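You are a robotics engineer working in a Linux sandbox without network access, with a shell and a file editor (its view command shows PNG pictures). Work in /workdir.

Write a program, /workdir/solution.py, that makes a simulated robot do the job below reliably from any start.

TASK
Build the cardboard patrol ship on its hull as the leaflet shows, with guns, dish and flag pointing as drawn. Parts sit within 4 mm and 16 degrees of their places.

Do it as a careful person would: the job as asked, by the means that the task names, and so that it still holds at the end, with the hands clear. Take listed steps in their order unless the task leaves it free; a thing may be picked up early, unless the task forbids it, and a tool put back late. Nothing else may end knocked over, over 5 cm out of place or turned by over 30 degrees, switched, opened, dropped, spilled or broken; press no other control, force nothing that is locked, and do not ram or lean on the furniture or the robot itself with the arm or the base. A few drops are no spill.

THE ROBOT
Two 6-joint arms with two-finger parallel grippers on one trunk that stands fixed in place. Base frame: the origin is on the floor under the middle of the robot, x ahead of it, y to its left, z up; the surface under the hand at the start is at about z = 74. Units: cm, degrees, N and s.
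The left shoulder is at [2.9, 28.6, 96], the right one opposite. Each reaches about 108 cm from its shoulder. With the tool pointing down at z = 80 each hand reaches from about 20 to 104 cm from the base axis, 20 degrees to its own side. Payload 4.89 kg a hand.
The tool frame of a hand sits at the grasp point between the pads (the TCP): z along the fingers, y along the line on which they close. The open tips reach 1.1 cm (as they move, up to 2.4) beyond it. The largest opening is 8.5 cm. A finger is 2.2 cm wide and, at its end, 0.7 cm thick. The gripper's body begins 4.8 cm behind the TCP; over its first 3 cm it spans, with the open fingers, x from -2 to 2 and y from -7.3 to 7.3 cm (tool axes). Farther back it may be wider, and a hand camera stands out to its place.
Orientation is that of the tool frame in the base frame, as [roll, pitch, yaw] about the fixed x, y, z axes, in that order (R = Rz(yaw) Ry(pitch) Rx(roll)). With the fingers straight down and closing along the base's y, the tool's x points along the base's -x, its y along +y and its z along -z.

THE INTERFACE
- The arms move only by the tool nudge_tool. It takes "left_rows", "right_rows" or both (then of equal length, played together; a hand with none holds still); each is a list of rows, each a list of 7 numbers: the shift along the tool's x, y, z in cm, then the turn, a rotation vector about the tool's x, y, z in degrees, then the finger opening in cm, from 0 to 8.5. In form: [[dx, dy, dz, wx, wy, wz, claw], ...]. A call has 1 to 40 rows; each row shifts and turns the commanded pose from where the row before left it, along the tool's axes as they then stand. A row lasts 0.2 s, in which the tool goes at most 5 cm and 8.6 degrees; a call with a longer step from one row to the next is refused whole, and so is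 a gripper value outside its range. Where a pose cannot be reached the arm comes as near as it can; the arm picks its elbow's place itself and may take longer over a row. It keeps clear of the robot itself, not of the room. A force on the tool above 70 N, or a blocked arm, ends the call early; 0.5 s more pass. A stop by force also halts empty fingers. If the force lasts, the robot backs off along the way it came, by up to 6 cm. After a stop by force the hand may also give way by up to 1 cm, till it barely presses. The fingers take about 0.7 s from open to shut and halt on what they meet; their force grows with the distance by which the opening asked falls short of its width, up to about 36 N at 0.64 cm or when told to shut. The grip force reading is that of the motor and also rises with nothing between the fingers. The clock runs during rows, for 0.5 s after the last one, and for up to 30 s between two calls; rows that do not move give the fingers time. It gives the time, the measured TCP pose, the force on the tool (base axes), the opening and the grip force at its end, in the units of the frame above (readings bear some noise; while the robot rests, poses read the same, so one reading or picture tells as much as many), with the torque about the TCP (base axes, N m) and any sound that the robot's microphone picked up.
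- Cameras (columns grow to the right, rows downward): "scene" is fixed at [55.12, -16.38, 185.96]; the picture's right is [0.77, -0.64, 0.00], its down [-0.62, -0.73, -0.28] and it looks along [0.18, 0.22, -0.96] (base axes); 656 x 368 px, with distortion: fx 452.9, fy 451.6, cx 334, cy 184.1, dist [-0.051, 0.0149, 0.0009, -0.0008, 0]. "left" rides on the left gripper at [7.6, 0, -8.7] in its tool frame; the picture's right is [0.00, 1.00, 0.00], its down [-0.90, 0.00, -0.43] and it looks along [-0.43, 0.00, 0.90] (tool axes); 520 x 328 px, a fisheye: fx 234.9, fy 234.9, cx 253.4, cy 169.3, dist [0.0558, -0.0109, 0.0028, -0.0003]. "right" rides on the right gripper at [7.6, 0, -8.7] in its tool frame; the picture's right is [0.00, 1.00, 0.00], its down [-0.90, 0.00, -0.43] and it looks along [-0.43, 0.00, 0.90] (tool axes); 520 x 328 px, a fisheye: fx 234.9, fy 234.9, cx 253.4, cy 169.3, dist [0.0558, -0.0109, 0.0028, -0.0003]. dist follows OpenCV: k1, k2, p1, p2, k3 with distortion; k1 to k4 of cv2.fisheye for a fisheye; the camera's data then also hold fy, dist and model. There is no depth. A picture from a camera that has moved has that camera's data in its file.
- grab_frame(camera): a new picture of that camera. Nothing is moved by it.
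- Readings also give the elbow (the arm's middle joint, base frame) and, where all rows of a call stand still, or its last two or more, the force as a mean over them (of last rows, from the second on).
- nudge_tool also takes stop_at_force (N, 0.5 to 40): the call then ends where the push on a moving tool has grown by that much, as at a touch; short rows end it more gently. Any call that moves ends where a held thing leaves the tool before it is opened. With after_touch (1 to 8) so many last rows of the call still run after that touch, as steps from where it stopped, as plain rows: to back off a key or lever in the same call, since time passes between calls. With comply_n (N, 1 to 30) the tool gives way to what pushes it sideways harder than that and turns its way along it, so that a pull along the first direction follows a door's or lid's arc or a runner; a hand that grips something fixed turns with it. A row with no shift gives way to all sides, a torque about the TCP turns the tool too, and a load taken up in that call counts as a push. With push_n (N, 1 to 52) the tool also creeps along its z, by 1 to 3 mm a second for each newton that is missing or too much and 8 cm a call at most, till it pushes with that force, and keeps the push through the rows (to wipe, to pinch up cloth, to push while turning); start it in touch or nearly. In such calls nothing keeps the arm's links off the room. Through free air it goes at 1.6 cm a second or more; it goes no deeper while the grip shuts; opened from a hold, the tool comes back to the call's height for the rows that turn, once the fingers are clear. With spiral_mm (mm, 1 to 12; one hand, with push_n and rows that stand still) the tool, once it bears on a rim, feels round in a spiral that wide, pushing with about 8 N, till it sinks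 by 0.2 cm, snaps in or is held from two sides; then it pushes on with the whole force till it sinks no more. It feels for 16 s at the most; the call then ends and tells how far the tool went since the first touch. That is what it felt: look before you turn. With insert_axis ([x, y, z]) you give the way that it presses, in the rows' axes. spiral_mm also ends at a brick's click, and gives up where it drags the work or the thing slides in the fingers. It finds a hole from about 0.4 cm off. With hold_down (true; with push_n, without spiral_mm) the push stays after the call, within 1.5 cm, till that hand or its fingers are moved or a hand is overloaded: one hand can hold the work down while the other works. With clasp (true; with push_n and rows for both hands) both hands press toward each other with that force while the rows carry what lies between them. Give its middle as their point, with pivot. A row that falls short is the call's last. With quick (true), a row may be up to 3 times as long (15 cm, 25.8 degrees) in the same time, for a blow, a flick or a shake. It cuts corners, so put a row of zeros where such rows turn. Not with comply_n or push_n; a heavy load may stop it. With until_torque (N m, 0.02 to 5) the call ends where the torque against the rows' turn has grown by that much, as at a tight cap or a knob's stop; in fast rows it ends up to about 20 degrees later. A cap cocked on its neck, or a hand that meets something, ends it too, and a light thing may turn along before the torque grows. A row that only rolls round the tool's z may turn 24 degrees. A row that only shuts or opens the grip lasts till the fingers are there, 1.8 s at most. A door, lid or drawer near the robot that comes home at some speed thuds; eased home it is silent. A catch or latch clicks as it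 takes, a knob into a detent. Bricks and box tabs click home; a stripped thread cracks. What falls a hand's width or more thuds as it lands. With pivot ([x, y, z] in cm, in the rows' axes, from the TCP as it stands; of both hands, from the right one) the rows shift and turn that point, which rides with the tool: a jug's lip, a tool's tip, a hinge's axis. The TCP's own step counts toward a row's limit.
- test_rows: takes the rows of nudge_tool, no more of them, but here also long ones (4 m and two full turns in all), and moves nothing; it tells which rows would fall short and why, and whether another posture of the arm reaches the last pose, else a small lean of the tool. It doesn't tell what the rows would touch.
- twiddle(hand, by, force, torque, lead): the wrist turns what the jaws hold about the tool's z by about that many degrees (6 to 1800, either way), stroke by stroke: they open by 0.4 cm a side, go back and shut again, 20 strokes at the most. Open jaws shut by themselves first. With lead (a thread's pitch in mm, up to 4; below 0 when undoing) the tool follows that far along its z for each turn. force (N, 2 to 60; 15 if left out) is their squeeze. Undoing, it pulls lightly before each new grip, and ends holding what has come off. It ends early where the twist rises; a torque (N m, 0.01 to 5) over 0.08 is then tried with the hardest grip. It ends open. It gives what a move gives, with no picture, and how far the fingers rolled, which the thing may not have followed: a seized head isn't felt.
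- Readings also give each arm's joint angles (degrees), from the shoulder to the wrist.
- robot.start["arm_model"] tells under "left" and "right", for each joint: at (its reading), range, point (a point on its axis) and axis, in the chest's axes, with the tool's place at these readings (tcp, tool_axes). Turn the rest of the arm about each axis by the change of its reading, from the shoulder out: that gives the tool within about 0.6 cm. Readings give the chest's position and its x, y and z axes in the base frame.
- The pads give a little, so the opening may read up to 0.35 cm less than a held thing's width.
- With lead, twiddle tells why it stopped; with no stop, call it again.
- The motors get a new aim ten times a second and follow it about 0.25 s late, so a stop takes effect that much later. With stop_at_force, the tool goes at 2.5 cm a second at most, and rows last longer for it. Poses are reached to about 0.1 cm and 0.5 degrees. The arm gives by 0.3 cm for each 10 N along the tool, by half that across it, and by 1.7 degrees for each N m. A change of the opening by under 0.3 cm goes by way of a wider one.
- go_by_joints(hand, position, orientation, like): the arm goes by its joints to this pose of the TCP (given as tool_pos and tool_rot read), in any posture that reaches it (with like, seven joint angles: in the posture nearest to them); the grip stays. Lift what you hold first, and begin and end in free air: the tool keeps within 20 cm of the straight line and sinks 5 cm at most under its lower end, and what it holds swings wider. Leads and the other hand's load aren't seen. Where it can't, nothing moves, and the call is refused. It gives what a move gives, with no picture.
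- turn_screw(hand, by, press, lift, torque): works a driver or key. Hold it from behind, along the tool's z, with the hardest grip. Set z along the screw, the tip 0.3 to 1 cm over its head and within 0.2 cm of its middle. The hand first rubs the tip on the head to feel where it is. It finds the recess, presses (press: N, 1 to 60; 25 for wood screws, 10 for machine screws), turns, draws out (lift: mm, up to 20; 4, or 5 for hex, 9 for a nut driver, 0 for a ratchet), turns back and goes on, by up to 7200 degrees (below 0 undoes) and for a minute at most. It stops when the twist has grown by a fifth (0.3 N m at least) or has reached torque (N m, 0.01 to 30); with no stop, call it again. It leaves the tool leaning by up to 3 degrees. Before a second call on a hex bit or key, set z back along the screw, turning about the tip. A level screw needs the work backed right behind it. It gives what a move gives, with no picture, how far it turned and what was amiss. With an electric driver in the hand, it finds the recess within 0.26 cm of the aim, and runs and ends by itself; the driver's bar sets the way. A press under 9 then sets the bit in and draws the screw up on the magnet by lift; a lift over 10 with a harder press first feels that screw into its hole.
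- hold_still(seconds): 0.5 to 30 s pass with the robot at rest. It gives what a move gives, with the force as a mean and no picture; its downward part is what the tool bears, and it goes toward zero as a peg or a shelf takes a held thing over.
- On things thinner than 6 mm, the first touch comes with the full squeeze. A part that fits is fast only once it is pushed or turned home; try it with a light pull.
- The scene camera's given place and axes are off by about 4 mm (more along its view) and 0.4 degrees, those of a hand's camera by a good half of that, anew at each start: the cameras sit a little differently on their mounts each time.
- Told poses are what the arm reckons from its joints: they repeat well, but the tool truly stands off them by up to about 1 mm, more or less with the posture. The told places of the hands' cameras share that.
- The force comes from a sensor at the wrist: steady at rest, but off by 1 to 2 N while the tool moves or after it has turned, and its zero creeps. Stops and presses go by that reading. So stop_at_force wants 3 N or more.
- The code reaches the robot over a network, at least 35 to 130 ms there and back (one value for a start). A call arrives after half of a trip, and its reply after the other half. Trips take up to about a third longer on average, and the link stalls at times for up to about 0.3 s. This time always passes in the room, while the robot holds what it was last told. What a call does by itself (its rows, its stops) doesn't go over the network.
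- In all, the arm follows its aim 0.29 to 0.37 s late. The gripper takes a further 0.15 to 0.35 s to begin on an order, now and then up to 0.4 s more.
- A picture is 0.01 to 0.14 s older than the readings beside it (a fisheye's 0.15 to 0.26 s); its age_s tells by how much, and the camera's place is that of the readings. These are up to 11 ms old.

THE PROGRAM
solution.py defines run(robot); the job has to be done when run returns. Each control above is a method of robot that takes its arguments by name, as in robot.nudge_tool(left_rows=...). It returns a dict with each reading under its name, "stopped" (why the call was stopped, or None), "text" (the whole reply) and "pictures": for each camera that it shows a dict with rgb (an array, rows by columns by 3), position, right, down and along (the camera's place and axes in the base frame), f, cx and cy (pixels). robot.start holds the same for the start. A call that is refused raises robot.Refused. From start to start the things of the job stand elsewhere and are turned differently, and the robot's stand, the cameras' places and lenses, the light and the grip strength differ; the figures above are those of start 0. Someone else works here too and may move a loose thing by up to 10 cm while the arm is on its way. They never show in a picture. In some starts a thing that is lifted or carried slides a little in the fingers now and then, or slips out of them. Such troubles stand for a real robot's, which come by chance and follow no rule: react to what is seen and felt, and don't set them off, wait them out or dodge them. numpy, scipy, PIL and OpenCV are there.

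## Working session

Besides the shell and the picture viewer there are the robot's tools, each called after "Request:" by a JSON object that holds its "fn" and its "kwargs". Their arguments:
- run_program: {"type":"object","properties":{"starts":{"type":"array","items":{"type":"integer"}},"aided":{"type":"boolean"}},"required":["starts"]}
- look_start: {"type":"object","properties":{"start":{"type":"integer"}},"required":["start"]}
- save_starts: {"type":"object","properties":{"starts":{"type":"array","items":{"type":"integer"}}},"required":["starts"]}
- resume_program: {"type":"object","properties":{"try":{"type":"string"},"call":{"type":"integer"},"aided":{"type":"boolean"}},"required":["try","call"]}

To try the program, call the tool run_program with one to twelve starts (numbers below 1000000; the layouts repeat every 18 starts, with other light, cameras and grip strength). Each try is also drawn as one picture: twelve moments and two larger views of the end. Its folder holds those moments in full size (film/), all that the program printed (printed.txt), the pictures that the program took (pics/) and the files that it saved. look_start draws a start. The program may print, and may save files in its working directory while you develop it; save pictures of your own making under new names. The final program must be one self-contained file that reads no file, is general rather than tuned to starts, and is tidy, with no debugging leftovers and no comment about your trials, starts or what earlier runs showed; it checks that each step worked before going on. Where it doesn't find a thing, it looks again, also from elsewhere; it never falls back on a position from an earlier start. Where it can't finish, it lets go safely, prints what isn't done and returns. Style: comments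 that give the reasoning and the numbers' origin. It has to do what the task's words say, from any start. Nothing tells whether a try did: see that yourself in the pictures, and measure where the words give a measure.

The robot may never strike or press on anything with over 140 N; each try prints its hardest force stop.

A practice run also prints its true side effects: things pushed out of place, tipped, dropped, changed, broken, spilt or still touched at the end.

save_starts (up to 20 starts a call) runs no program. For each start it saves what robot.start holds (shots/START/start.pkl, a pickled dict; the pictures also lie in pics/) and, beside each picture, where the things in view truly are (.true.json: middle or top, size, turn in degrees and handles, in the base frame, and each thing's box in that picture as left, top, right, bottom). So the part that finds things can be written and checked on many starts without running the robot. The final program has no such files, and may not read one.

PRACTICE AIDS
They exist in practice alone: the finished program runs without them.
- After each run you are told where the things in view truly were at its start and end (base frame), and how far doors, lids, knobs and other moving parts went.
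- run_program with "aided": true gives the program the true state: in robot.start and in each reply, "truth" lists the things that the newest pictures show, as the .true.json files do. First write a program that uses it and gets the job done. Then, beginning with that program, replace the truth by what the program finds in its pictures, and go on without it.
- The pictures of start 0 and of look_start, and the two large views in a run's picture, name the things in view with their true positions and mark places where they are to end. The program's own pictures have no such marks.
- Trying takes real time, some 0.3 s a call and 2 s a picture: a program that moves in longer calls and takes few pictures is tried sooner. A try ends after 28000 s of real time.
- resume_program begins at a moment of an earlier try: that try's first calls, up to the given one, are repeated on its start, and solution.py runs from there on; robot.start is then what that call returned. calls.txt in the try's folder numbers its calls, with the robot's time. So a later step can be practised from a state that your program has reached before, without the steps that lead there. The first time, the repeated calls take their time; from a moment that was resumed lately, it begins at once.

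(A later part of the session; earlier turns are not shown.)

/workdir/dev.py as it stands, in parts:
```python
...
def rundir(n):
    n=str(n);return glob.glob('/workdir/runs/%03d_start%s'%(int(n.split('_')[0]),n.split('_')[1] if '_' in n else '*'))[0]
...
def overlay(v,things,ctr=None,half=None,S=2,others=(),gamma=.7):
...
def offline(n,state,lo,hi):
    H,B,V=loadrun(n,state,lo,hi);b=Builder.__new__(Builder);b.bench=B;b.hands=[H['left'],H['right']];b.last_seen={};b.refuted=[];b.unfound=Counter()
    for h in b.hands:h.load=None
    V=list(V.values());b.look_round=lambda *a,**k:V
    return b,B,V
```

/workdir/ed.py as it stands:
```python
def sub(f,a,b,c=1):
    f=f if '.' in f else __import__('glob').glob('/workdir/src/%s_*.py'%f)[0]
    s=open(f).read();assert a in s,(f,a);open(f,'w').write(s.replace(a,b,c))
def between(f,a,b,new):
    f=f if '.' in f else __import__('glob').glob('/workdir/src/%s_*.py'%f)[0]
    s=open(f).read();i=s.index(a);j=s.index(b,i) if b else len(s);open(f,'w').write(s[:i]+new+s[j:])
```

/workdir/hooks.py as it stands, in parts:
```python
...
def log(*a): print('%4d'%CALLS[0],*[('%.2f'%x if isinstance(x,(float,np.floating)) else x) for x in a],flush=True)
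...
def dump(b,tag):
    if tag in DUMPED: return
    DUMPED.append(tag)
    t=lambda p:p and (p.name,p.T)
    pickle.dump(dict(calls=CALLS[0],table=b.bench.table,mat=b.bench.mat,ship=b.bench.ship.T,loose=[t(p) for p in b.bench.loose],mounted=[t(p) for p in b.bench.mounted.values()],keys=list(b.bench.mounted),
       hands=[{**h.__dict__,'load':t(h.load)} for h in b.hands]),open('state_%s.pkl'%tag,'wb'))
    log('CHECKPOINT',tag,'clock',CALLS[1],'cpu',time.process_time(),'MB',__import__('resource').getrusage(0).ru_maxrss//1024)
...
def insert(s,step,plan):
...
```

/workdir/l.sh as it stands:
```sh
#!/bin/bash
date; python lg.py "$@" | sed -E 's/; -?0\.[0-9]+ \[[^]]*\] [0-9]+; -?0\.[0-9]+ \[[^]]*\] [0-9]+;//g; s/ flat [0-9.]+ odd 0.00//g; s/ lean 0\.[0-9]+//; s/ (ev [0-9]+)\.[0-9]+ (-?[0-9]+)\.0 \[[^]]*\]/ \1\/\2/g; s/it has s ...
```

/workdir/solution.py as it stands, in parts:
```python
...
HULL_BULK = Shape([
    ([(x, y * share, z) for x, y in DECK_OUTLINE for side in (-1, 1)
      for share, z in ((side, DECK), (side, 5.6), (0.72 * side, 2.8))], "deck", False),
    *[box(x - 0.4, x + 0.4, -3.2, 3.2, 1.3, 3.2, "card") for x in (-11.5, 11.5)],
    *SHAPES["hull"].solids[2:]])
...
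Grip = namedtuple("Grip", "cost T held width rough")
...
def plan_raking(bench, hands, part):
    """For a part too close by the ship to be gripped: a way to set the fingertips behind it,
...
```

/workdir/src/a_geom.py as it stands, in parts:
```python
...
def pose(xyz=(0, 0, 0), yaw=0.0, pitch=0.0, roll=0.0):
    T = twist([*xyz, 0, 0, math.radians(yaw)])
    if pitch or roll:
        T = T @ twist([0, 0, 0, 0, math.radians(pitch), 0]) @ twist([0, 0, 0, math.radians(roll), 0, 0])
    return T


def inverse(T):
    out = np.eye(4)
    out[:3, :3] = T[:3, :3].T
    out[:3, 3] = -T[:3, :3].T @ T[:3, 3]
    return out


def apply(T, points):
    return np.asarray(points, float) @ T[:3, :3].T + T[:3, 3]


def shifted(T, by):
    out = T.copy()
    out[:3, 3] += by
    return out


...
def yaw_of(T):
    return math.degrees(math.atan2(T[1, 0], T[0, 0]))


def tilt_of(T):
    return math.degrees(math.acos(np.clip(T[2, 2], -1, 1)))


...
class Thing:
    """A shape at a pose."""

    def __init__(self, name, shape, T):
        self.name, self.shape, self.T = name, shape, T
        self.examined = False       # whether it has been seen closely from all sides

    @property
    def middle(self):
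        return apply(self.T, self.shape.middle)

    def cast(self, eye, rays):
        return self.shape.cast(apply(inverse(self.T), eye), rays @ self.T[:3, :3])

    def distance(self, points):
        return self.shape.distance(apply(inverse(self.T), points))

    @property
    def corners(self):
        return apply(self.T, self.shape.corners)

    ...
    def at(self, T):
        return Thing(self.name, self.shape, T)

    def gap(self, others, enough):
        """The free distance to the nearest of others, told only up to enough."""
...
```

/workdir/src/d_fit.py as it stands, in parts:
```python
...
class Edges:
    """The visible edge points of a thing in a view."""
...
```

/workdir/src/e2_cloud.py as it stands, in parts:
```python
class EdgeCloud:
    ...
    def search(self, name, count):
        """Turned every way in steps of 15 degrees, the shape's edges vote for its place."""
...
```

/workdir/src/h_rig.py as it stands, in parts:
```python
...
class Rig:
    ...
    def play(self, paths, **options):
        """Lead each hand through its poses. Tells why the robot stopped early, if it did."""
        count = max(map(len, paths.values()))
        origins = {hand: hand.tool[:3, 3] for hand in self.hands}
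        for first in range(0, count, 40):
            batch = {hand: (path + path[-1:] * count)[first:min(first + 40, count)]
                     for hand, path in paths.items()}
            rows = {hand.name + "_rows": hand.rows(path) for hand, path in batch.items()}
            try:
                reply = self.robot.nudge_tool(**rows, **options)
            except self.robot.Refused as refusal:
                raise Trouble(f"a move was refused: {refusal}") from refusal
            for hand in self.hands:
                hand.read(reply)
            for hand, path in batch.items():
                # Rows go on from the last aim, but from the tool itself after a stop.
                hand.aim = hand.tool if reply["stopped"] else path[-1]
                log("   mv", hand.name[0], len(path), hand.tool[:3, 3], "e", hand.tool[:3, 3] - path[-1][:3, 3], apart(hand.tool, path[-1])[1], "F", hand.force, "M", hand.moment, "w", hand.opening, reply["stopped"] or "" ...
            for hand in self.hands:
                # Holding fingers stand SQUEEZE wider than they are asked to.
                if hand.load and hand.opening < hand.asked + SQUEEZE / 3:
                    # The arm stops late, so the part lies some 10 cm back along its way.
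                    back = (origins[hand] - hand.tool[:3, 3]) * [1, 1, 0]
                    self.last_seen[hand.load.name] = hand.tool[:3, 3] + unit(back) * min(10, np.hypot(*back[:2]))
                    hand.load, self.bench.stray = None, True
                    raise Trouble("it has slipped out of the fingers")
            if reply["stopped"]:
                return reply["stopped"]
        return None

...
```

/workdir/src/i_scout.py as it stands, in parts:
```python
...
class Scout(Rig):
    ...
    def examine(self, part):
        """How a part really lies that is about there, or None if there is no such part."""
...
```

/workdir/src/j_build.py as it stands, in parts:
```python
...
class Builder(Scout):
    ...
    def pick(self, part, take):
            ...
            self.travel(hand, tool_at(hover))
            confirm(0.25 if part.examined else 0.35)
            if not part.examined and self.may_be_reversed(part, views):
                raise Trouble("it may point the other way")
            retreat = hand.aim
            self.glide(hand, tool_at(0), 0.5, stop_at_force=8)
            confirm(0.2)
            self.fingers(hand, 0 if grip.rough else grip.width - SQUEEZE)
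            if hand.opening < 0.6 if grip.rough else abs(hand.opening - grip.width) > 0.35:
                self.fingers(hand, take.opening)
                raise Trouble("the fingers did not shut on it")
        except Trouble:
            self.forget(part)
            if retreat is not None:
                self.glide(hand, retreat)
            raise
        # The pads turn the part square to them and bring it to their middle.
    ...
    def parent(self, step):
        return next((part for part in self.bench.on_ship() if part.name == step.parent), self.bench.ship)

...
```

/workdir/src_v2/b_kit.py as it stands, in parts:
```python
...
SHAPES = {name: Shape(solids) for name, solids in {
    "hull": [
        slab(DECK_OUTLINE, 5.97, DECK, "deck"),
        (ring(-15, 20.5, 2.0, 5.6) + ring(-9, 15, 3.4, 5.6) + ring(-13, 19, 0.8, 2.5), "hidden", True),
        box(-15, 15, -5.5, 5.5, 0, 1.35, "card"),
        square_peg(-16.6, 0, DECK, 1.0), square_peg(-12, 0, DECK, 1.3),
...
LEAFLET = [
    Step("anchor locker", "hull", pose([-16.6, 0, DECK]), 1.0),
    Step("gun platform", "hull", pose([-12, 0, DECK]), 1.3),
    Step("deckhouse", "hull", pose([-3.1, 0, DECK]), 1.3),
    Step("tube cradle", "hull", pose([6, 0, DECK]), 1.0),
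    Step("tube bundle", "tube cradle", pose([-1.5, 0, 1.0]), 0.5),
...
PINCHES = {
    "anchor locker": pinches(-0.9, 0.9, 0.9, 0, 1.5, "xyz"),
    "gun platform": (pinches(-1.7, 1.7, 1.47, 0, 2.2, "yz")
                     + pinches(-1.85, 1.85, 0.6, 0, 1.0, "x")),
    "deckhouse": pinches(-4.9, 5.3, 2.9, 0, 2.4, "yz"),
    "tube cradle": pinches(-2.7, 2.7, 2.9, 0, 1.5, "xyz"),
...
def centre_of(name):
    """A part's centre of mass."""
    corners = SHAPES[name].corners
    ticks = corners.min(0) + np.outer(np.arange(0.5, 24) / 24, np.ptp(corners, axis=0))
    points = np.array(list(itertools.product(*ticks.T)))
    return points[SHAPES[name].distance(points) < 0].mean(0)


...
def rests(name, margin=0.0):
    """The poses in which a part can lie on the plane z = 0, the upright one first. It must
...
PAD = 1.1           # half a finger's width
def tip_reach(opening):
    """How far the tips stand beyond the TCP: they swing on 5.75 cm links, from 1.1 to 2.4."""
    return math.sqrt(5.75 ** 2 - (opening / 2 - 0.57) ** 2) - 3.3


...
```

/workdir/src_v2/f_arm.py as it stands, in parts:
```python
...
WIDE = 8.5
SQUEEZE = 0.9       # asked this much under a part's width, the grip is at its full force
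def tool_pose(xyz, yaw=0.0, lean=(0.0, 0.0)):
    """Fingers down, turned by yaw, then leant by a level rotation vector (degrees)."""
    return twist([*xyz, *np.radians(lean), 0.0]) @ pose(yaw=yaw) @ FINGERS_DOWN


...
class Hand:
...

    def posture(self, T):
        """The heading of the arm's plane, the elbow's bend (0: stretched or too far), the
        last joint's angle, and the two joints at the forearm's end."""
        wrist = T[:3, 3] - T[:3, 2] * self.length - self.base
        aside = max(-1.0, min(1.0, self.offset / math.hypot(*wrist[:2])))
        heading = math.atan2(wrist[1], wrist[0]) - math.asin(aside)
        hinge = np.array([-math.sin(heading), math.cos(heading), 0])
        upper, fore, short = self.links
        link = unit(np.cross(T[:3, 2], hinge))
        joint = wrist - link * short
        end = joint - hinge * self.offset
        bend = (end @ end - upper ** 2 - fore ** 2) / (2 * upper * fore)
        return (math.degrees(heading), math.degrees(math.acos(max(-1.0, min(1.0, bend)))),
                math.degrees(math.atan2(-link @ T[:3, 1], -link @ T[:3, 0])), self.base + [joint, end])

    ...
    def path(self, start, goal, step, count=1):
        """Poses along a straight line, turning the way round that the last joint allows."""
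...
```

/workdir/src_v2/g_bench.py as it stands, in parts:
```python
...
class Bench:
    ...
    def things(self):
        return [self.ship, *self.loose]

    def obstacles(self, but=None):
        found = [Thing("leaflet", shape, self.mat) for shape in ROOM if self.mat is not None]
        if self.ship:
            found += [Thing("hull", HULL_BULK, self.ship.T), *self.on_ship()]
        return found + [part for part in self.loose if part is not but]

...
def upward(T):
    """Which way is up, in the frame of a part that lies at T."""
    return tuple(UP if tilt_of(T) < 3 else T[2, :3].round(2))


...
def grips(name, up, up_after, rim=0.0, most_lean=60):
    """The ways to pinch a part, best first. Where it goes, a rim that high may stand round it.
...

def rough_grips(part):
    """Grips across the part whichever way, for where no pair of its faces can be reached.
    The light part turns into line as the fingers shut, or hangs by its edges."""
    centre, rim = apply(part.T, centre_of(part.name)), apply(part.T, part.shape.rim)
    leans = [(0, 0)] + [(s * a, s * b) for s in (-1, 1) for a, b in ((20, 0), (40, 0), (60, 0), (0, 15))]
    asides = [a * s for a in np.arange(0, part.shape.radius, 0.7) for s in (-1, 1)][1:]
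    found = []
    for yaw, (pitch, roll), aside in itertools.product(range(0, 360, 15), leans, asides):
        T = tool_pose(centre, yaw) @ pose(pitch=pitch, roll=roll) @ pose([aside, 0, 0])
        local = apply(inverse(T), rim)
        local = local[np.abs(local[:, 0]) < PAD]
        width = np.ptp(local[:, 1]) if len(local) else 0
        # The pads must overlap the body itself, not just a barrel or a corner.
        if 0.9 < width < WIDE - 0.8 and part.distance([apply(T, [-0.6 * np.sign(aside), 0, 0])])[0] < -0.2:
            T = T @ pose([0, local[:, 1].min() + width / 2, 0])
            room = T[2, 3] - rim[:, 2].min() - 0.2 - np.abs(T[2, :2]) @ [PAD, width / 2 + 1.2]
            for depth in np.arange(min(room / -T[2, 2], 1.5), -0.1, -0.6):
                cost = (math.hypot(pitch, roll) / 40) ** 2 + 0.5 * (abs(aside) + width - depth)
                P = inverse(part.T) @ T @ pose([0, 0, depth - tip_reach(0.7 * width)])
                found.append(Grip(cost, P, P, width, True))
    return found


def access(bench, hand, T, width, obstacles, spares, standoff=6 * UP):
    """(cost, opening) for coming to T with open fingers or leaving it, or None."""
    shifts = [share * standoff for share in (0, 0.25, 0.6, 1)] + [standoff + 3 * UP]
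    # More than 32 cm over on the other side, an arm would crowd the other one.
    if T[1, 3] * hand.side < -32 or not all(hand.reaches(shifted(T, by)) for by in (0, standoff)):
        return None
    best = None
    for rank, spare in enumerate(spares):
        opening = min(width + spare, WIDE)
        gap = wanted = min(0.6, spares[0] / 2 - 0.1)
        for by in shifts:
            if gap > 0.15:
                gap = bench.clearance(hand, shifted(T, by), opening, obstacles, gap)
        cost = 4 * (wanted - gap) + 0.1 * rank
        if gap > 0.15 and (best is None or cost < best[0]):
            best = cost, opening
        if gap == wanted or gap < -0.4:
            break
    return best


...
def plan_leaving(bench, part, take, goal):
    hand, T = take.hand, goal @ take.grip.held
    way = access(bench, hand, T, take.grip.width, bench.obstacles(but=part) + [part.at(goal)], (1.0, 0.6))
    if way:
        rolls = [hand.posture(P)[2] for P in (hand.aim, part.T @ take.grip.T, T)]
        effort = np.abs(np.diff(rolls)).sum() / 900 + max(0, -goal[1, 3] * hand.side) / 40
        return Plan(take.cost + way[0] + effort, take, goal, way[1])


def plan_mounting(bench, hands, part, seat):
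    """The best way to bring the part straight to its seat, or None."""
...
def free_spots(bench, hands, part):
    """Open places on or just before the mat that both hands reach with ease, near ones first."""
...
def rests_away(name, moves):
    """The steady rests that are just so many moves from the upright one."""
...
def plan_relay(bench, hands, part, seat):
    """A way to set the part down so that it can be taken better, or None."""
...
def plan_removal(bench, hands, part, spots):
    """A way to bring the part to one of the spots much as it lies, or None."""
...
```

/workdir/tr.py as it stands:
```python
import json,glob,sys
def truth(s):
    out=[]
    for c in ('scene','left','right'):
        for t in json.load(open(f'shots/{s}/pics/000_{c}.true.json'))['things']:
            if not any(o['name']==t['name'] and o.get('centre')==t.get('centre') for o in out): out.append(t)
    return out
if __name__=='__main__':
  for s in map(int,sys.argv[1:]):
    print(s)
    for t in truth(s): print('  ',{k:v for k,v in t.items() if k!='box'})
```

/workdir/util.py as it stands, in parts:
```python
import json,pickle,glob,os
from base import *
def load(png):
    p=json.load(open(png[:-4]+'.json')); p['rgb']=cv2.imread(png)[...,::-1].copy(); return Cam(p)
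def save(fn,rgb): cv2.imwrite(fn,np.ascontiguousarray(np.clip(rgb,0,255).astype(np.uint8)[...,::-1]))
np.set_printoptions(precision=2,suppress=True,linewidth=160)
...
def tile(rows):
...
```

```bash
cd /workdir && head -1 tmp/o
sed -E 's/ \| SLIP \| SEEK 0\.[5-9][0-9] \[[^]]*\] [0-9]+/ D/; s/ \| EXAM \[[^]]*\] (up|\[[^]]*\]) like 0\.[5-9][0-9] ev [-0-9\/]+/ E/g; s/( s\.[5-9][0-9])+//; s/ laid0\.[01][0-9]?//; s/ w [0-9.]+//; s/RELAY //; s/lean ([0-9]+)\.[0-9]+/\1/' tmp/o | grep -v "insp\| D E$" | cut -c 1-420 | awk '{printf "%s%s", $0, (length($0)>50?"\n":"; ")}'
```

```text
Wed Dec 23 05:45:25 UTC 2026
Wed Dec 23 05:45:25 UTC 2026; == /workdir/runs/018_start20; 151 gun platform l 19 140>95 E; 175 gun platform r 50 95>0 E; 250 deckhouse l 40 175>89 E; 273 deckhouse l 50 89>0 E; 313 tube cradle l 0>0 E; 372 tube cradle l 10 25>0 rough laid0.57 E; 710 small gun r L.61 L.59 P[-0.02 F0.23,-0.19,2.74] L.66 L.56 P[0.1 F2.13,0.25,3.09] P ok0.10/.68
771 small gun r 30 89>89 E; 794 small gun r 30 89>0 laid-0.02 E; 869 small gun l 0>0 rough E; 893 small gun l L.69 L.68 P[0.15 F-1.36,0.19,2.68] P ok0.05/.66
949 small gun l 30 179>89 E; 974 small gun r 30 89>0 laid-0.03 E; 1049 radome l 89>90 E; 1072 radome l 30 89>0 E; 1233 mast tower l 29 75>94 rough aslant laid0.3 E; 1258 mast tower r 50 94>0 E; 1387 radar dish l 15 136>155 rough E; 1411 radar dish l 30 155>89 E; 1436 radar dish r 40 89>0 E; 1514 mast r 40 90>0 E; 1590 red flag r 89>89 E; 1613 red flag r 90>89 laid0. E; 1636 red flag r 90>89 E; 1659 red flag r 89>89 E; 1682 red flag r 89>89 E; 1705 red flag r 89>89 E; 1728 red flag r 89>89 E; 1751 red flag r 89>89 E; 1774 red flag r 89>89 E; 1797 red flag r 89>89 E; 1820 red flag r 89>89 laid-0.01 E; 1843 red flag r 89>89 E; 1866 red flag r 89>89 E | FAILED the red flag could not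 be mounted 69 67 67 49 65 75 67 67 69 67 59 72 78 66 63 65 63 61 66 68 67 66 49 65 74 67 66 68 68 58 73 79 65 64 64 64 61 66 70 68 66 48 66 73 67 68 68 67 60 73 79 66 65 64 64 60 65 69 67 66 48 65 74 68 67 68 67 59 74 79 66 64 64 63 60 65
  end 1889 CHECKPOINT 20 clock 5629.60 cpu 2081.51 MB 354
== /workdir/runs/018_start28; 119 gun platform l s.10 | MOVED | SEEK 0.71 [65.5 39.1 75.5] 0 E
284 tube cradle r 29 161>89 laid-0. E; 309 tube cradle l 40 89>0 E; 384 tube bundle l 0>0 laid-0.03 E; 460 tube bundle l 0>0 E; 484 tube bundle l L.66 L.70 P ok0.20/.66; 694 small gun l 20 89>89 rough E; 718 small gun l 30 90>89 E; 741 small gun l 30 89>0 E; 921 small gun r 90>89 E; 945 small gun r 30 90>89 E; 969 small gun r 30 89>0 E; 1044 mast tower l 0>0 E | no hand can get at it | SEEK 0.61 [69.8 9.3 83.5] 0 E | no hand can get at it | SEEK 0.62 [69.8 9.3 83.5] 1 E | no hand can get at it | SEEK 0.59 [69.8 9.3 83.5] 3 E | no hand can get at it | SEEK 0.61 [69.8 9.3 83.5] 2 E | no hand can get at it | SEEK 0.64 [69.8 9.3 83.5] 1 E | no hand can get at it | SEEK 0.63 [69.8 9.3 83.5] 1 E | no hand can get at it | SEEK 0.61 [69.8 9.3 83.5] 3 E | no
1444 mast tower l 50 94>0 laid-0.01 E; 1518 mast platform r L.68 L.67 P ok0.22/.54 E; 1584 radar dish r 90>89 E; 1607 radar dish r 30 89>0 E; 1684 mast l 90>89 E; 1707 mast l 40 90>0 E; 1782 red flag r 90>89 E; 1806 red flag l 50 89>0 E;   end 1846 CHECKPOINT 20 clock 5848.10 cpu 3122.34 MB 367
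== /workdir/runs/018_start33; 204 deckhouse l 29 156>89 rough E; 227 deckhouse l 50 89>0 laid0.46 E; 353 tube bundle l L1[0.39 0.75 -0. 0.04 0.15 0.02 0.79 -0.05 0.03 0.22 2.71] L.60 P ok0.05/.62
405 tube bundle l 10 L1[0.45 0.55 0. 0.09 -0.29 0.04 0.62 -0.28 0.07 0.09 3.73] L1[0.39 0.57 0.17 -0.08 0.85 0.03 0.65 0.15 -0.08 0.89 2.01] P ok0.18/.59
457 helideck r 10 L2[0.26 0.64 0.08 0.01 0.62 0.31 0.84 0.09 0.01 0.65 2.49] | it has slid in the fingers E
567 hangar r 40 89>0 E; 643 bridge l 90>90 E; 666 bridge r 50 90>0 E; 743 small gun l 10 90>89 s.48 E; 766 small gun l 30 90>89 E; 790 small gun r 30 89>0 E; 848 small gun l s.48 L.61 L.58 P[0.08 F-0.08,-1.03,2.78] P ok0.09/.79
902 small gun l L.52 L.36 P[0.51 F-3.59,0.83,10.78] L.41 L.34 P[0.27 F-4.84,-0.04,7.37] P ok0.10/.55
964 radar dish r 0>0 E; 987 small gun RAKE [-2.59 -4.27 0. ] 30.00 E | no hand can get at it | SEEK 0.64 [68.2 -5.8 74.7] 0 E | no hand can get at it | SEEK 0.62 [68.2 -5.9 74.7] 0 E | no hand can get at it | SEEK 0.61 [68.2 -5.8 74.7] 1 E | no hand can get at it | SEEK 0.61 [68.2 -5.8 74.7] 0 E | no hand can get at it | SEEK 0.64 [68.2 -5.8 74.7] 1 E | no hand can get at it | SEEK 0.63 [68.2 -5.8 74.7] 0 E | no hand can get at it | SEEK 0.
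1638 radome r 40 89>0 laid-0.07 E; 1765 mast tower l 10 94>94 E; 1788 mast tower l 50 94>0 E; 1862 mast platform l L.69 L1[0.38 0.69 0. 0.01 0.19 0.02 0.69 0.03 0.01 0.14 0.38] P ok0.04/.68
1914 radar dish r 89>89 E; 1937 radar dish r 30 89>0 E; 2013 mast l 9 38>0 E; 2089 red flag l 10 89>89 laid-0.01 E; 2112 red flag l 89>89 E; 2135 red flag l 89>89 laid-0. E; 2158 red flag l 89>89 E; 2181 red flag l 89>89 laid-0.01 E; 2204 red flag l 89>89 laid-0.02 E; 2227 red flag l 89>89 E; 2250 red flag l 89>89 E; 2273 red flag l 89>89 E; 2296 red flag l 89>89 E; 2319 red flag l 89>89 laid-0.01 E; 2342 red flag l 89>89 E; 2365 red flag l 89>89 E | FAILED the red flag could not be mounted 59 59 60 42 63 67 65 65 53 68 74 61 60 57 60 55 57 61 61 61 42 64 68 64 66 53 68 76 61 61 58 59 56 55 60 61 62 43 63 67 65 65 52 67 77 60 59 58 59 54 56 60 59 60 43 63 68 64 65 53 67 76 59 61 58 59 54 54
  end 2388 CHECKPOINT 20 clock 7495.10 cpu 4215.96 MB 377
```

```bash
cd /workdir && grep -n "EXAM" runs/018_start28/printed.txt | grep radome | head -2 | cut -c 1-60;  grep -n "EXAM\|RAKE" runs/018_start33/printed.txt | grep -B2 -A1 RAKE | cut -c 1-90; grep -A6 RAKE runs/018_start33/printed.txt | cut -c 1-150;  cat > t3.py <<'EOF'
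from dev import *
import re
np.set_printoptions(precision=2,suppress=True,linewidth=200)
ims=[];P={}
for n,name,k in(('18_20','red flag',1),('18_28','radome',1),('18_33','small gun',None),('18_33','small gun',-1)):
    E=[]
    for l in open(rundir(n)+'/printed.txt'):
        w=l.split()
        if 'CHECKPOINT' in l:st=int(w[2])
        if ' EXAM '+name in l:E.append((st,int(w[0]),np.array(re.search(r'\[([^]]*)\]',l)[1].split(),float)))
        if 'RAKE' in l and name=='small gun':k=len(E)-(k is None)
    st,c,m=E[k];b,B,V=offline(n,st,c-11,c)
    if name=='small gun':B.loose=[p for p in B.loose if p.name!='radar dish']
    B.loose=[p for p in B.loose if p.name!=name]
    p=b.examine(Thing(name,SHAPES[name],pose(m-SHAPES[name].middle)));P[len(P)]=(n,st,name,p.T);S=inverse(B.ship.T)@p.T;print(st,c,S[:3,3],yaw_of(S))
    V.sort(key=lambda v:-Edges(p,v,B.things()).share);ims.append([overlay(v,[p],p.middle,60,2,B.things()) for v in V[:2]])
pickle.dump(P,open('tmp/cases.pkl','wb'));save('tmp/a.png',tile(list(zip(*ims))))
EOF
python t3.py | cut -c 1-100
```

```text
1088:1044 EXAM radome [69.84  9.34 83.48] [0. 0. 1.] like 0.
1129:1093 EXAM radome [69.84  9.32 83.5 ] [ 0.   -0.01  1.  
1009: 964 EXAM small gun [68.89 -5.7  74.73] [-0.01 -0.03  1.  ] like 0.65 flat 0.66 odd 0
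1032: 987 EXAM radar dish [ 53.09 -11.22  75.61] [-0. -0.  1.] like 0.69 flat 0.69 odd 0.0
1033: 987 STEP small gun RAKE [-2.59 -4.27  0.  ] 30.00
1046:1004 EXAM small gun [68.17 -5.85 74.73] [0.   0.01 1.  ] like 0.62 flat 0.62 odd 0.00
 987 STEP small gun RAKE [-2.59 -4.27  0.  ] 30.00
 988    mv r 37 [72.81 -3.42 82.89] e [ 0.01 -0.   -0.  ] 0.25 F [-0.66 -0.4  -0.49] M [  7. -12.  -7.] w 0.77 
 989    mv r 14 [72.83 -3.39 76.92] e [0.03 0.03 0.03] 0.25 F [ 0.07  0.16 -0.26] M [-4.  2.  2.] w 0.77 
 990    mv r 19 [70.2  -7.8  76.93] e [-0.   -0.11  0.04] 0.25 F [ 0.34  0.25 -0.41] M [-2. 11.  3.] w 0.77 
 991    mv r 8 [72.77 -3.46 76.92] e [-0.03 -0.04  0.03] 0.25 F [-0.02 -0.21 -0.11] M [ 5. -3. -4.] w 0.77 
 992    mv r 8 [72.78 -3.47 82.92] e [-0.02 -0.05  0.03] 0.25 F [-0.17  0.13 -0.42] M [-5.  7.  1.] w 0.77 
 993    mv r 22 [68.93 -6.35 86.99] e [ 0.01 -0.    0.01] 0.33 F [1.38 0.61 0.72] M [-11.  11.   4.] w 8.52 
EXAM red flag [ 60.21 -22.15  74.68] [-0.01  1.    0.  ] like 0.59 flat 0.58 odd 0.00 ev 353.72 (np.
19 1613 [ -4.68 -35.22   0.67] 61.41196396387131
  ship [-0.07 -0.03 -0.04|-0.0 0.0 0.1] [-0.07 -0.03 -0.04|-0.0 0.0 0.1] [72.6   4.41 73.98] 0.65 0.
GONE mast tower
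EXAM radome [69.84  9.33 83.49] [-0.01 -0.01  1.  ] like 0.66 flat 0.65 odd 0.00 ev 117.93 (np.float
13 1093 [-4.96 -2.69  8.43] 116.99035609213422
  ship [0.00 0.08 -0.04|-0.0 -0.0 -0.0] [0.00 0.08 -0.04|-0.0 -0.0 -0.0] [64.3  11.83 73.98] 0.67 0.
EXAM small gun [68.89 -5.7  74.73] [-0.01 -0.03  1.  ] like 0.65 flat 0.66 odd 0.00 ev 136.81 (np.fl
11 964 [16.28  5.03  0.  ] 174.9751839565866
  ship [0.01 0.07 -0.02|-0.0 -0.0 0.0] [0.01 0.07 -0.02|-0.0 -0.0 0.0] [64.29 11.82 74.  ] 0.70 0.72
EXAM small gun [68.17 -5.85 74.73] [0.   0.01 1.  ] like 0.62 flat 0.62 odd 0.00 ev 111.93 (np.float
11 1004 [16.47  4.49 -0.02] 166.73870000750242
```

View /workdir/tmp/a.png

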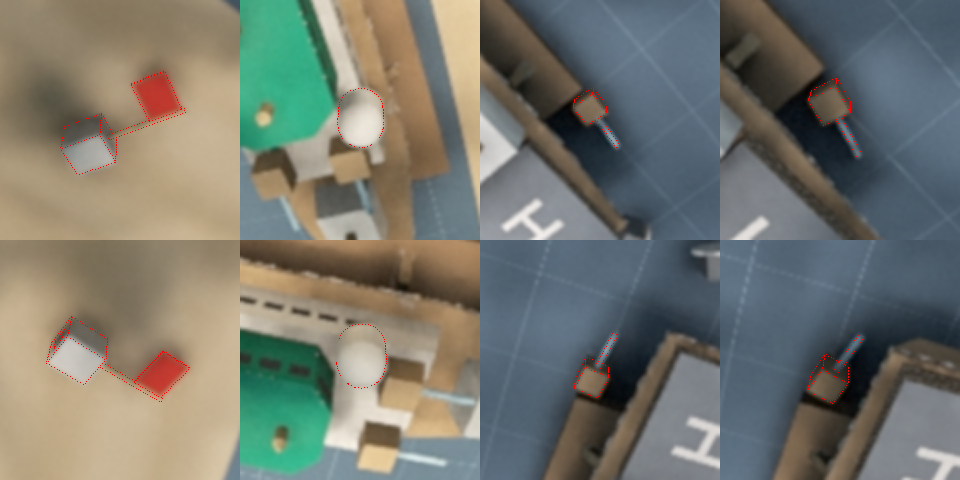

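```bash
cd /workdir && cat t2.py; cat > t3.py <<'EOF'
from dev import *
np.set_printoptions(precision=2,suppress=True,linewidth=200)
for n in PINCHES:
    print(n,[[np.array(upward(r)).tolist() for r in rests_away(n,m)] for m in range(1,4)],'ALL',len(rests(n)),len(rests(n,8)))
n='red flag'
for a in rests(n):print(np.array(upward(a)),[len(grips(n,upward(a),upward(b))) for b in rests(n)],max(m for m in range(30) if upward(a) in map(upward,rests(n,m))))
EOF
python t3.py
```

```text
from dev import *
for n in PINCHES:
    t=time.time();L=[rests_away(n,m) for m in range(4)]
    f=lambda T:','.join('%d'%x for x in (T[2,:3]*10).round())
    o=[]
    for r in rests(n)[1:]:
        m=next(((m+1,min(grips(n,upward(r),upward(x))[0].cost for x in L[m] if grips(n,upward(r),upward(x)))) for m in range(4) if any(grips(n,upward(r),upward(x)) for x in L[m])),None)
        o.append(f(r)+':'+('%d/%.0f'%m if m else 'NONE'))
    print(n,*o,'%.0fs'%(time.time()-t))
anchor locker [[[0.0, 1.0, 0.0], [-1.0, 0.0, 0.0], [1.0, 0.0, 0.0], [0.0, -1.0, 0.0]], [[0.0, 0.0, -1.0]], []] ALL 6 6
gun platform [[[0.98, 0.0, -0.18], [0.0, 1.0, -0.09], [-0.0, -1.0, -0.09], [-0.98, 0.0, -0.18]], [[0.0, 0.63, -0.77], [0.58, 0.0, -0.82], [-0.58, 0.0, -0.82], [-0.0, -0.63, -0.77]], []] ALL 10 9
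deckhouse [[[-1.0, 0.0, 0.0]], [[0.0, -1.0, -0.0], [0.0, 1.0, -0.0]], []] ALL 6 4
tube cradle [[[0.0, -1.0, 0.0], [1.0, 0.0, 0.0], [-1.0, 0.0, 0.0], [0.0, 1.0, 0.0]], [[0.0, 0.0, -1.0]], []] ALL 6 6
tube bundle [[[0.0, 1.0, 0.0], [0.0, -1.0, 0.0]], [], []] ALL 3 3
helideck [[[-1.0, 0.0, 0.0], [0.0, 1.0, 0.0], [0.0, -1.0, 0.0], [1.0, 0.0, 0.0]], [[-0.0, -0.01, -1.0]], []] ALL 6 6
hangar [[[0.93, 0.0, -0.36], [-1.0, 0.01, 0.0]], [[0.0, 1.0, 0.0], [0.55, 0.0, -0.84], [0.0, -1.0, 0.0], [-0.6, 0.0, -0.8]], []] ALL 7 7
bridge [[[0.0, -1.0, 0.01], [1.0, 0.0, 0.0], [-1.0, 0.0, 0.0], [0.06, 1.0, -0.0]], [[-0.7, 0.0, -0.71]], []] ALL 10 6
small gun [[[-1.0, 0.0, 0.0]], [[0.0, 1.0, 0.0], [0.0, 0.0, -1.0], [0.0, -1.0, 0.0]], []] ALL 5 5
main gun [[[-1.0, 0.0, 0.0]], [[0.0, -0.0, -1.0], [0.0, -1.0, 0.0], [-0.71, -0.71, 0.0], [-0.76, 0.0, -0.65], [0.0, 1.0, 0.0], [-0.71, 0.71, 0.0]], []] ALL 13 8
radome [[[-0.38, -0.92, 0.0], [0.92, 0.38, 0.0], [0.38, 0.92, -0.0], [-0.92, 0.38, -0.0], [0.38, -0.92, 0.0], [-0.92, -0.38, 0.0], [-0.38, 0.92, 0.0], [0.92, -0.38, 0.0]], [[0.0, 0.0, -1.0]], []] ALL 10 10
mast tower [[[1.0, 0.0, -0.07], [0.0, 1.0, -0.07], [-1.0, 0.0, -0.07], [-0.0, -1.0, -0.07]], [], []] ALL 6 5
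mast platform [[[0.0, 1.0, 0.0], [1.0, 0.0, 0.0], [-1.0, 0.0, 0.0], [0.0, -1.0, 0.0]], [[-0.25, 0.0, -0.97]], []] ALL 9 6
radar dish [[[-0.42, 0.91, -0.0], [-1.0, 0.0, 0.0], [-0.42, -0.91, -0.0], [1.0, 0.0, 0.0]], [[-0.42, 0.0, -0.91]], []] ALL 6 6
mast [[[0.0, 1.0, 0.0], [-1.0, 0.0, 0.0], [1.0, 0.0, 0.0], [0.0, -1.0, 0.0]], [], []] ALL 6 5
red flag [[[-0.95, 0.0, 0.32], [0.0, 1.0, 0.0], [1.0, 0.0, 0.0], [0.0, -1.0, 0.0]], [], []] ALL 6 5
[0. 0. 1.] [200, 18, 5, 6, 5, 0] 29
[-0.95  0.    0.32] [19, 194, 0, 0, 0, 5] 29
[0. 1. 0.] [3, 0, 136, 0, 0, 18] 29
[1. 0. 0.] [3, 0, 0, 142, 0, 17] 29
[ 0. -1.  0.] [3, 0, 0, 0, 136, 18] 29
[-0.05  0.   -1.  ] [0, 11, 18, 20, 18, 908] 1
```

```bash
cd /workdir && python - <<'EOF'
import sys;sys.path.insert(0,'/workdir')
from ed import *
sub('g','''    way = access(bench, hand, T, take.grip.width, bench.obstacles(but=part) + [part.at(goal)], (1.0, 0.6))
''','''    leave = functools.partial(access, bench, hand, T, take.grip.width,
                              bench.obstacles(but=part) + [part.at(goal)])
    way = leave([1.0, 0.6]) or leave([3.2])     # wide, to pass what sticks out over a finger
''')
between('g',"def rough_grips(part):","def access(",'''def rough_grips(part):
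    """Grips across the part whichever way, for where no pair of its faces can be reached.
    The light part turns into line as the fingers shut, or hangs by its edges or its barrel."""
    centre, rim = apply(part.T, centre_of(part.name)), apply(part.T, part.shape.rim)
    found = []
    for yaw, pitch, roll, aside, back in np.random.default_rng(0).uniform(-1, 1, (20000, 5)):
        pitch, roll, aside = 65 * pitch, 25 * roll ** 3, (part.shape.radius + 0.5) * aside
        T = tool_pose(centre, 180 * yaw) @ pose(pitch=pitch, roll=roll) @ pose([aside, 0, 0])
        x, y, z = apply(inverse(T), rim).T
        room = centre[2] - rim[:, 2].min() - 0.2 - np.abs(T[2, :2]) @ [PAD, np.abs(y).max() + 1.2]
        depth = min(room / -T[2, 2], z.max()) - 1.5 * back ** 2
        outside = np.maximum(np.abs(x) - PAD, z - depth)
        held, beside = outside < -0.15, outside < 0.3
        if held.sum() < 4:
            continue
        # A part that widens toward the pads' rim is squeezed out; by one point, it dangles.
        width, length = np.ptp(y[beside]), math.hypot(np.ptp(x[held]), np.ptp(z[held]))
        if 0.25 < width < min(np.ptp(y[held]) + 0.1, WIDE - 0.8) and length > 0.8:
            cost = (math.hypot(pitch, roll) / 40) ** 2 + 0.5 * (abs(aside) + width - depth) + 3 * (width < 1)
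            P = inverse(part.T) @ T @ pose([0, y[beside].min() + width / 2, depth - tip_reach(0.7 * width)])
            found.append(Grip(cost, P, P, width, True))
    return found


''')
sub('j',"if hand.opening < 0.6 if grip.rough else abs(hand.opening - grip.width) > 0.35:","if hand.is_empty or not grip.rough and abs(hand.opening - grip.width) > 0.35:")
sub('h','''                # Holding fingers stand SQUEEZE wider than they are asked to.
                if hand.load and hand.opening < hand.asked + SQUEEZE / 3:''','''                if hand.load and hand.is_empty:''')
sub('f','''    def posture(self, T):''','''    @property
    def is_empty(self):
        """Empty fingers come within 0.05 cm of what they are asked; a barrel is 0.28 cm thick."""
        return self.opening < self.asked + 0.15

    def posture(self, T):''')
EOF
cat > t1.py <<'EOF'
from dev import *
np.set_printoptions(precision=2,suppress=True,linewidth=200)
for n,st,name,T in pickle.load(open('tmp/cases.pkl','rb')).values():
    b,B,V=offline(n,st,0,0);p=Thing(name,SHAPES[name],T);B.loose=[p];step=LEAFLET[st]
    t=time.time();pl=plan_relay(B,b.hands,p,b.parent(step).T@step.seat);print(name,pl and (pl.goal[2,:3],pl.take.grip.width,pl.take.grip.rough),round(time.time()-t),flush=True)
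b,B,V=offline('14_3',12,474,485)
rng=np.random.default_rng(1)
for k in range(30):
    name=rng.choice(['small gun','anchor locker','radome','red flag','mast platform','tube bundle','main gun'])
    while True:
        x,y=rng.uniform(-21,21),rng.uniform(-7,7);R=rests(name,8);R=R[rng.integers(len(R))]
        p=Thing(name,SHAPES[name],B.ship.T@pose([x,y,1.35 if abs(x)<15 and abs(y)<5.5 else 0],rng.uniform(0,360))@R)
        if p.at(shifted(p.T,[0,0,.05])).gap([Thing('h',HULL_BULK,B.ship.T)],1)>0:break
    B.loose=[p];t=time.time();pl=plan_removal(B,b.hands,p,free_spots(B,b.hands,p));t1=time.time()
    r=None if pl else plan_raking(B,b.hands,p)
    if not pl or pl.take.grip.width<1:print(name,'%.1f %.1f'%(x,y),'grip %.2f'%pl.take.grip.width if pl else 'rake %d'%(180-tilt_of(r[1])) if r else 'NONE','%.0f %.0f'%(t1-t,time.time()-t1),flush=True)
EOF
cat > t2.py <<'EOF'
from dev import *
rng=np.random.default_rng(0)
for st,step in enumerate(LEAFLET):
    n=step.name
    if st in(5,10,11,12):continue
    b,B,V=offline('16_22',st,0,0);seat=b.parent(step).T@step.seat;t=time.time();o=[]
    B.loose=[p for p in B.loose if p.name!=n]
    for r in rests(n)[1:]:
        p=Thing(n,SHAPES[n],pose([rng.uniform(45,90),rng.uniform(-30,30),74]));p.T=pose(free_spots(B,b.hands,p)[0],rng.uniform(0,360))@r;B.loose.append(p);s=''
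        for m in range(6):
            if plan_mounting(B,b.hands,p,seat):break
            pl=plan_relay(B,b.hands,p,seat)
            if not pl:s+='NONE';break
            p.T=pl.goal;s+='R' if pl.take.grip.rough else 'r'
        B.loose.remove(p);o.append(s if len(s)<4 else s+str(r[2,:3].round(1)))
    print(n,*o,'%.0fs'%(time.time()-t),flush=True)
EOF
(timeout 570 python t1.py > tmp/o0 2>&1 & timeout 570 python t2.py > tmp/o1 2>&1; wait); cat tmp/o0 tmp/o1
```

```text
red flag (array([0., 0., 1.]), np.float64(1.3), np.False_) 0
radome (array([0., 0., 1.]), np.float64(1.8113777643729954), True) 37
small gun (array([0., 0., 1.]), np.float64(3.766635360652124), True) 7
small gun (array([0., 0., 1.]), np.float64(3.7950887784081395), True) 7
red flag -3.2 1.3 NONE 6 46
tube bundle -8.0 -1.5 NONE 47 0
anchor locker r rr rr r rr 26s
gun platform Rr r rr r r Rr Rr rr rr 4s
deckhouse rr rr Rr rr r 2s
tube cradle r r r rr r 1s
tube bundle r r 1s
helideck r r r r rr 1s
hangar rr r r rr rr rr 3s
bridge rr rr r R r R r rr rr 6s
small gun rrr r rrr rrr 7s
radome r rr r r r rr r r rr 157s
main gun rrr rr rr Rr Rrr rr r rr rr Rr Rrr r 8s
mast tower r r rr r rr 3s
mast platform rr r rr rr rr rr rr Rr 4s
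radar dish R rr rr R rr 9s
mast r r rr r rr 2s
red flag r rr r r rr 1s
```

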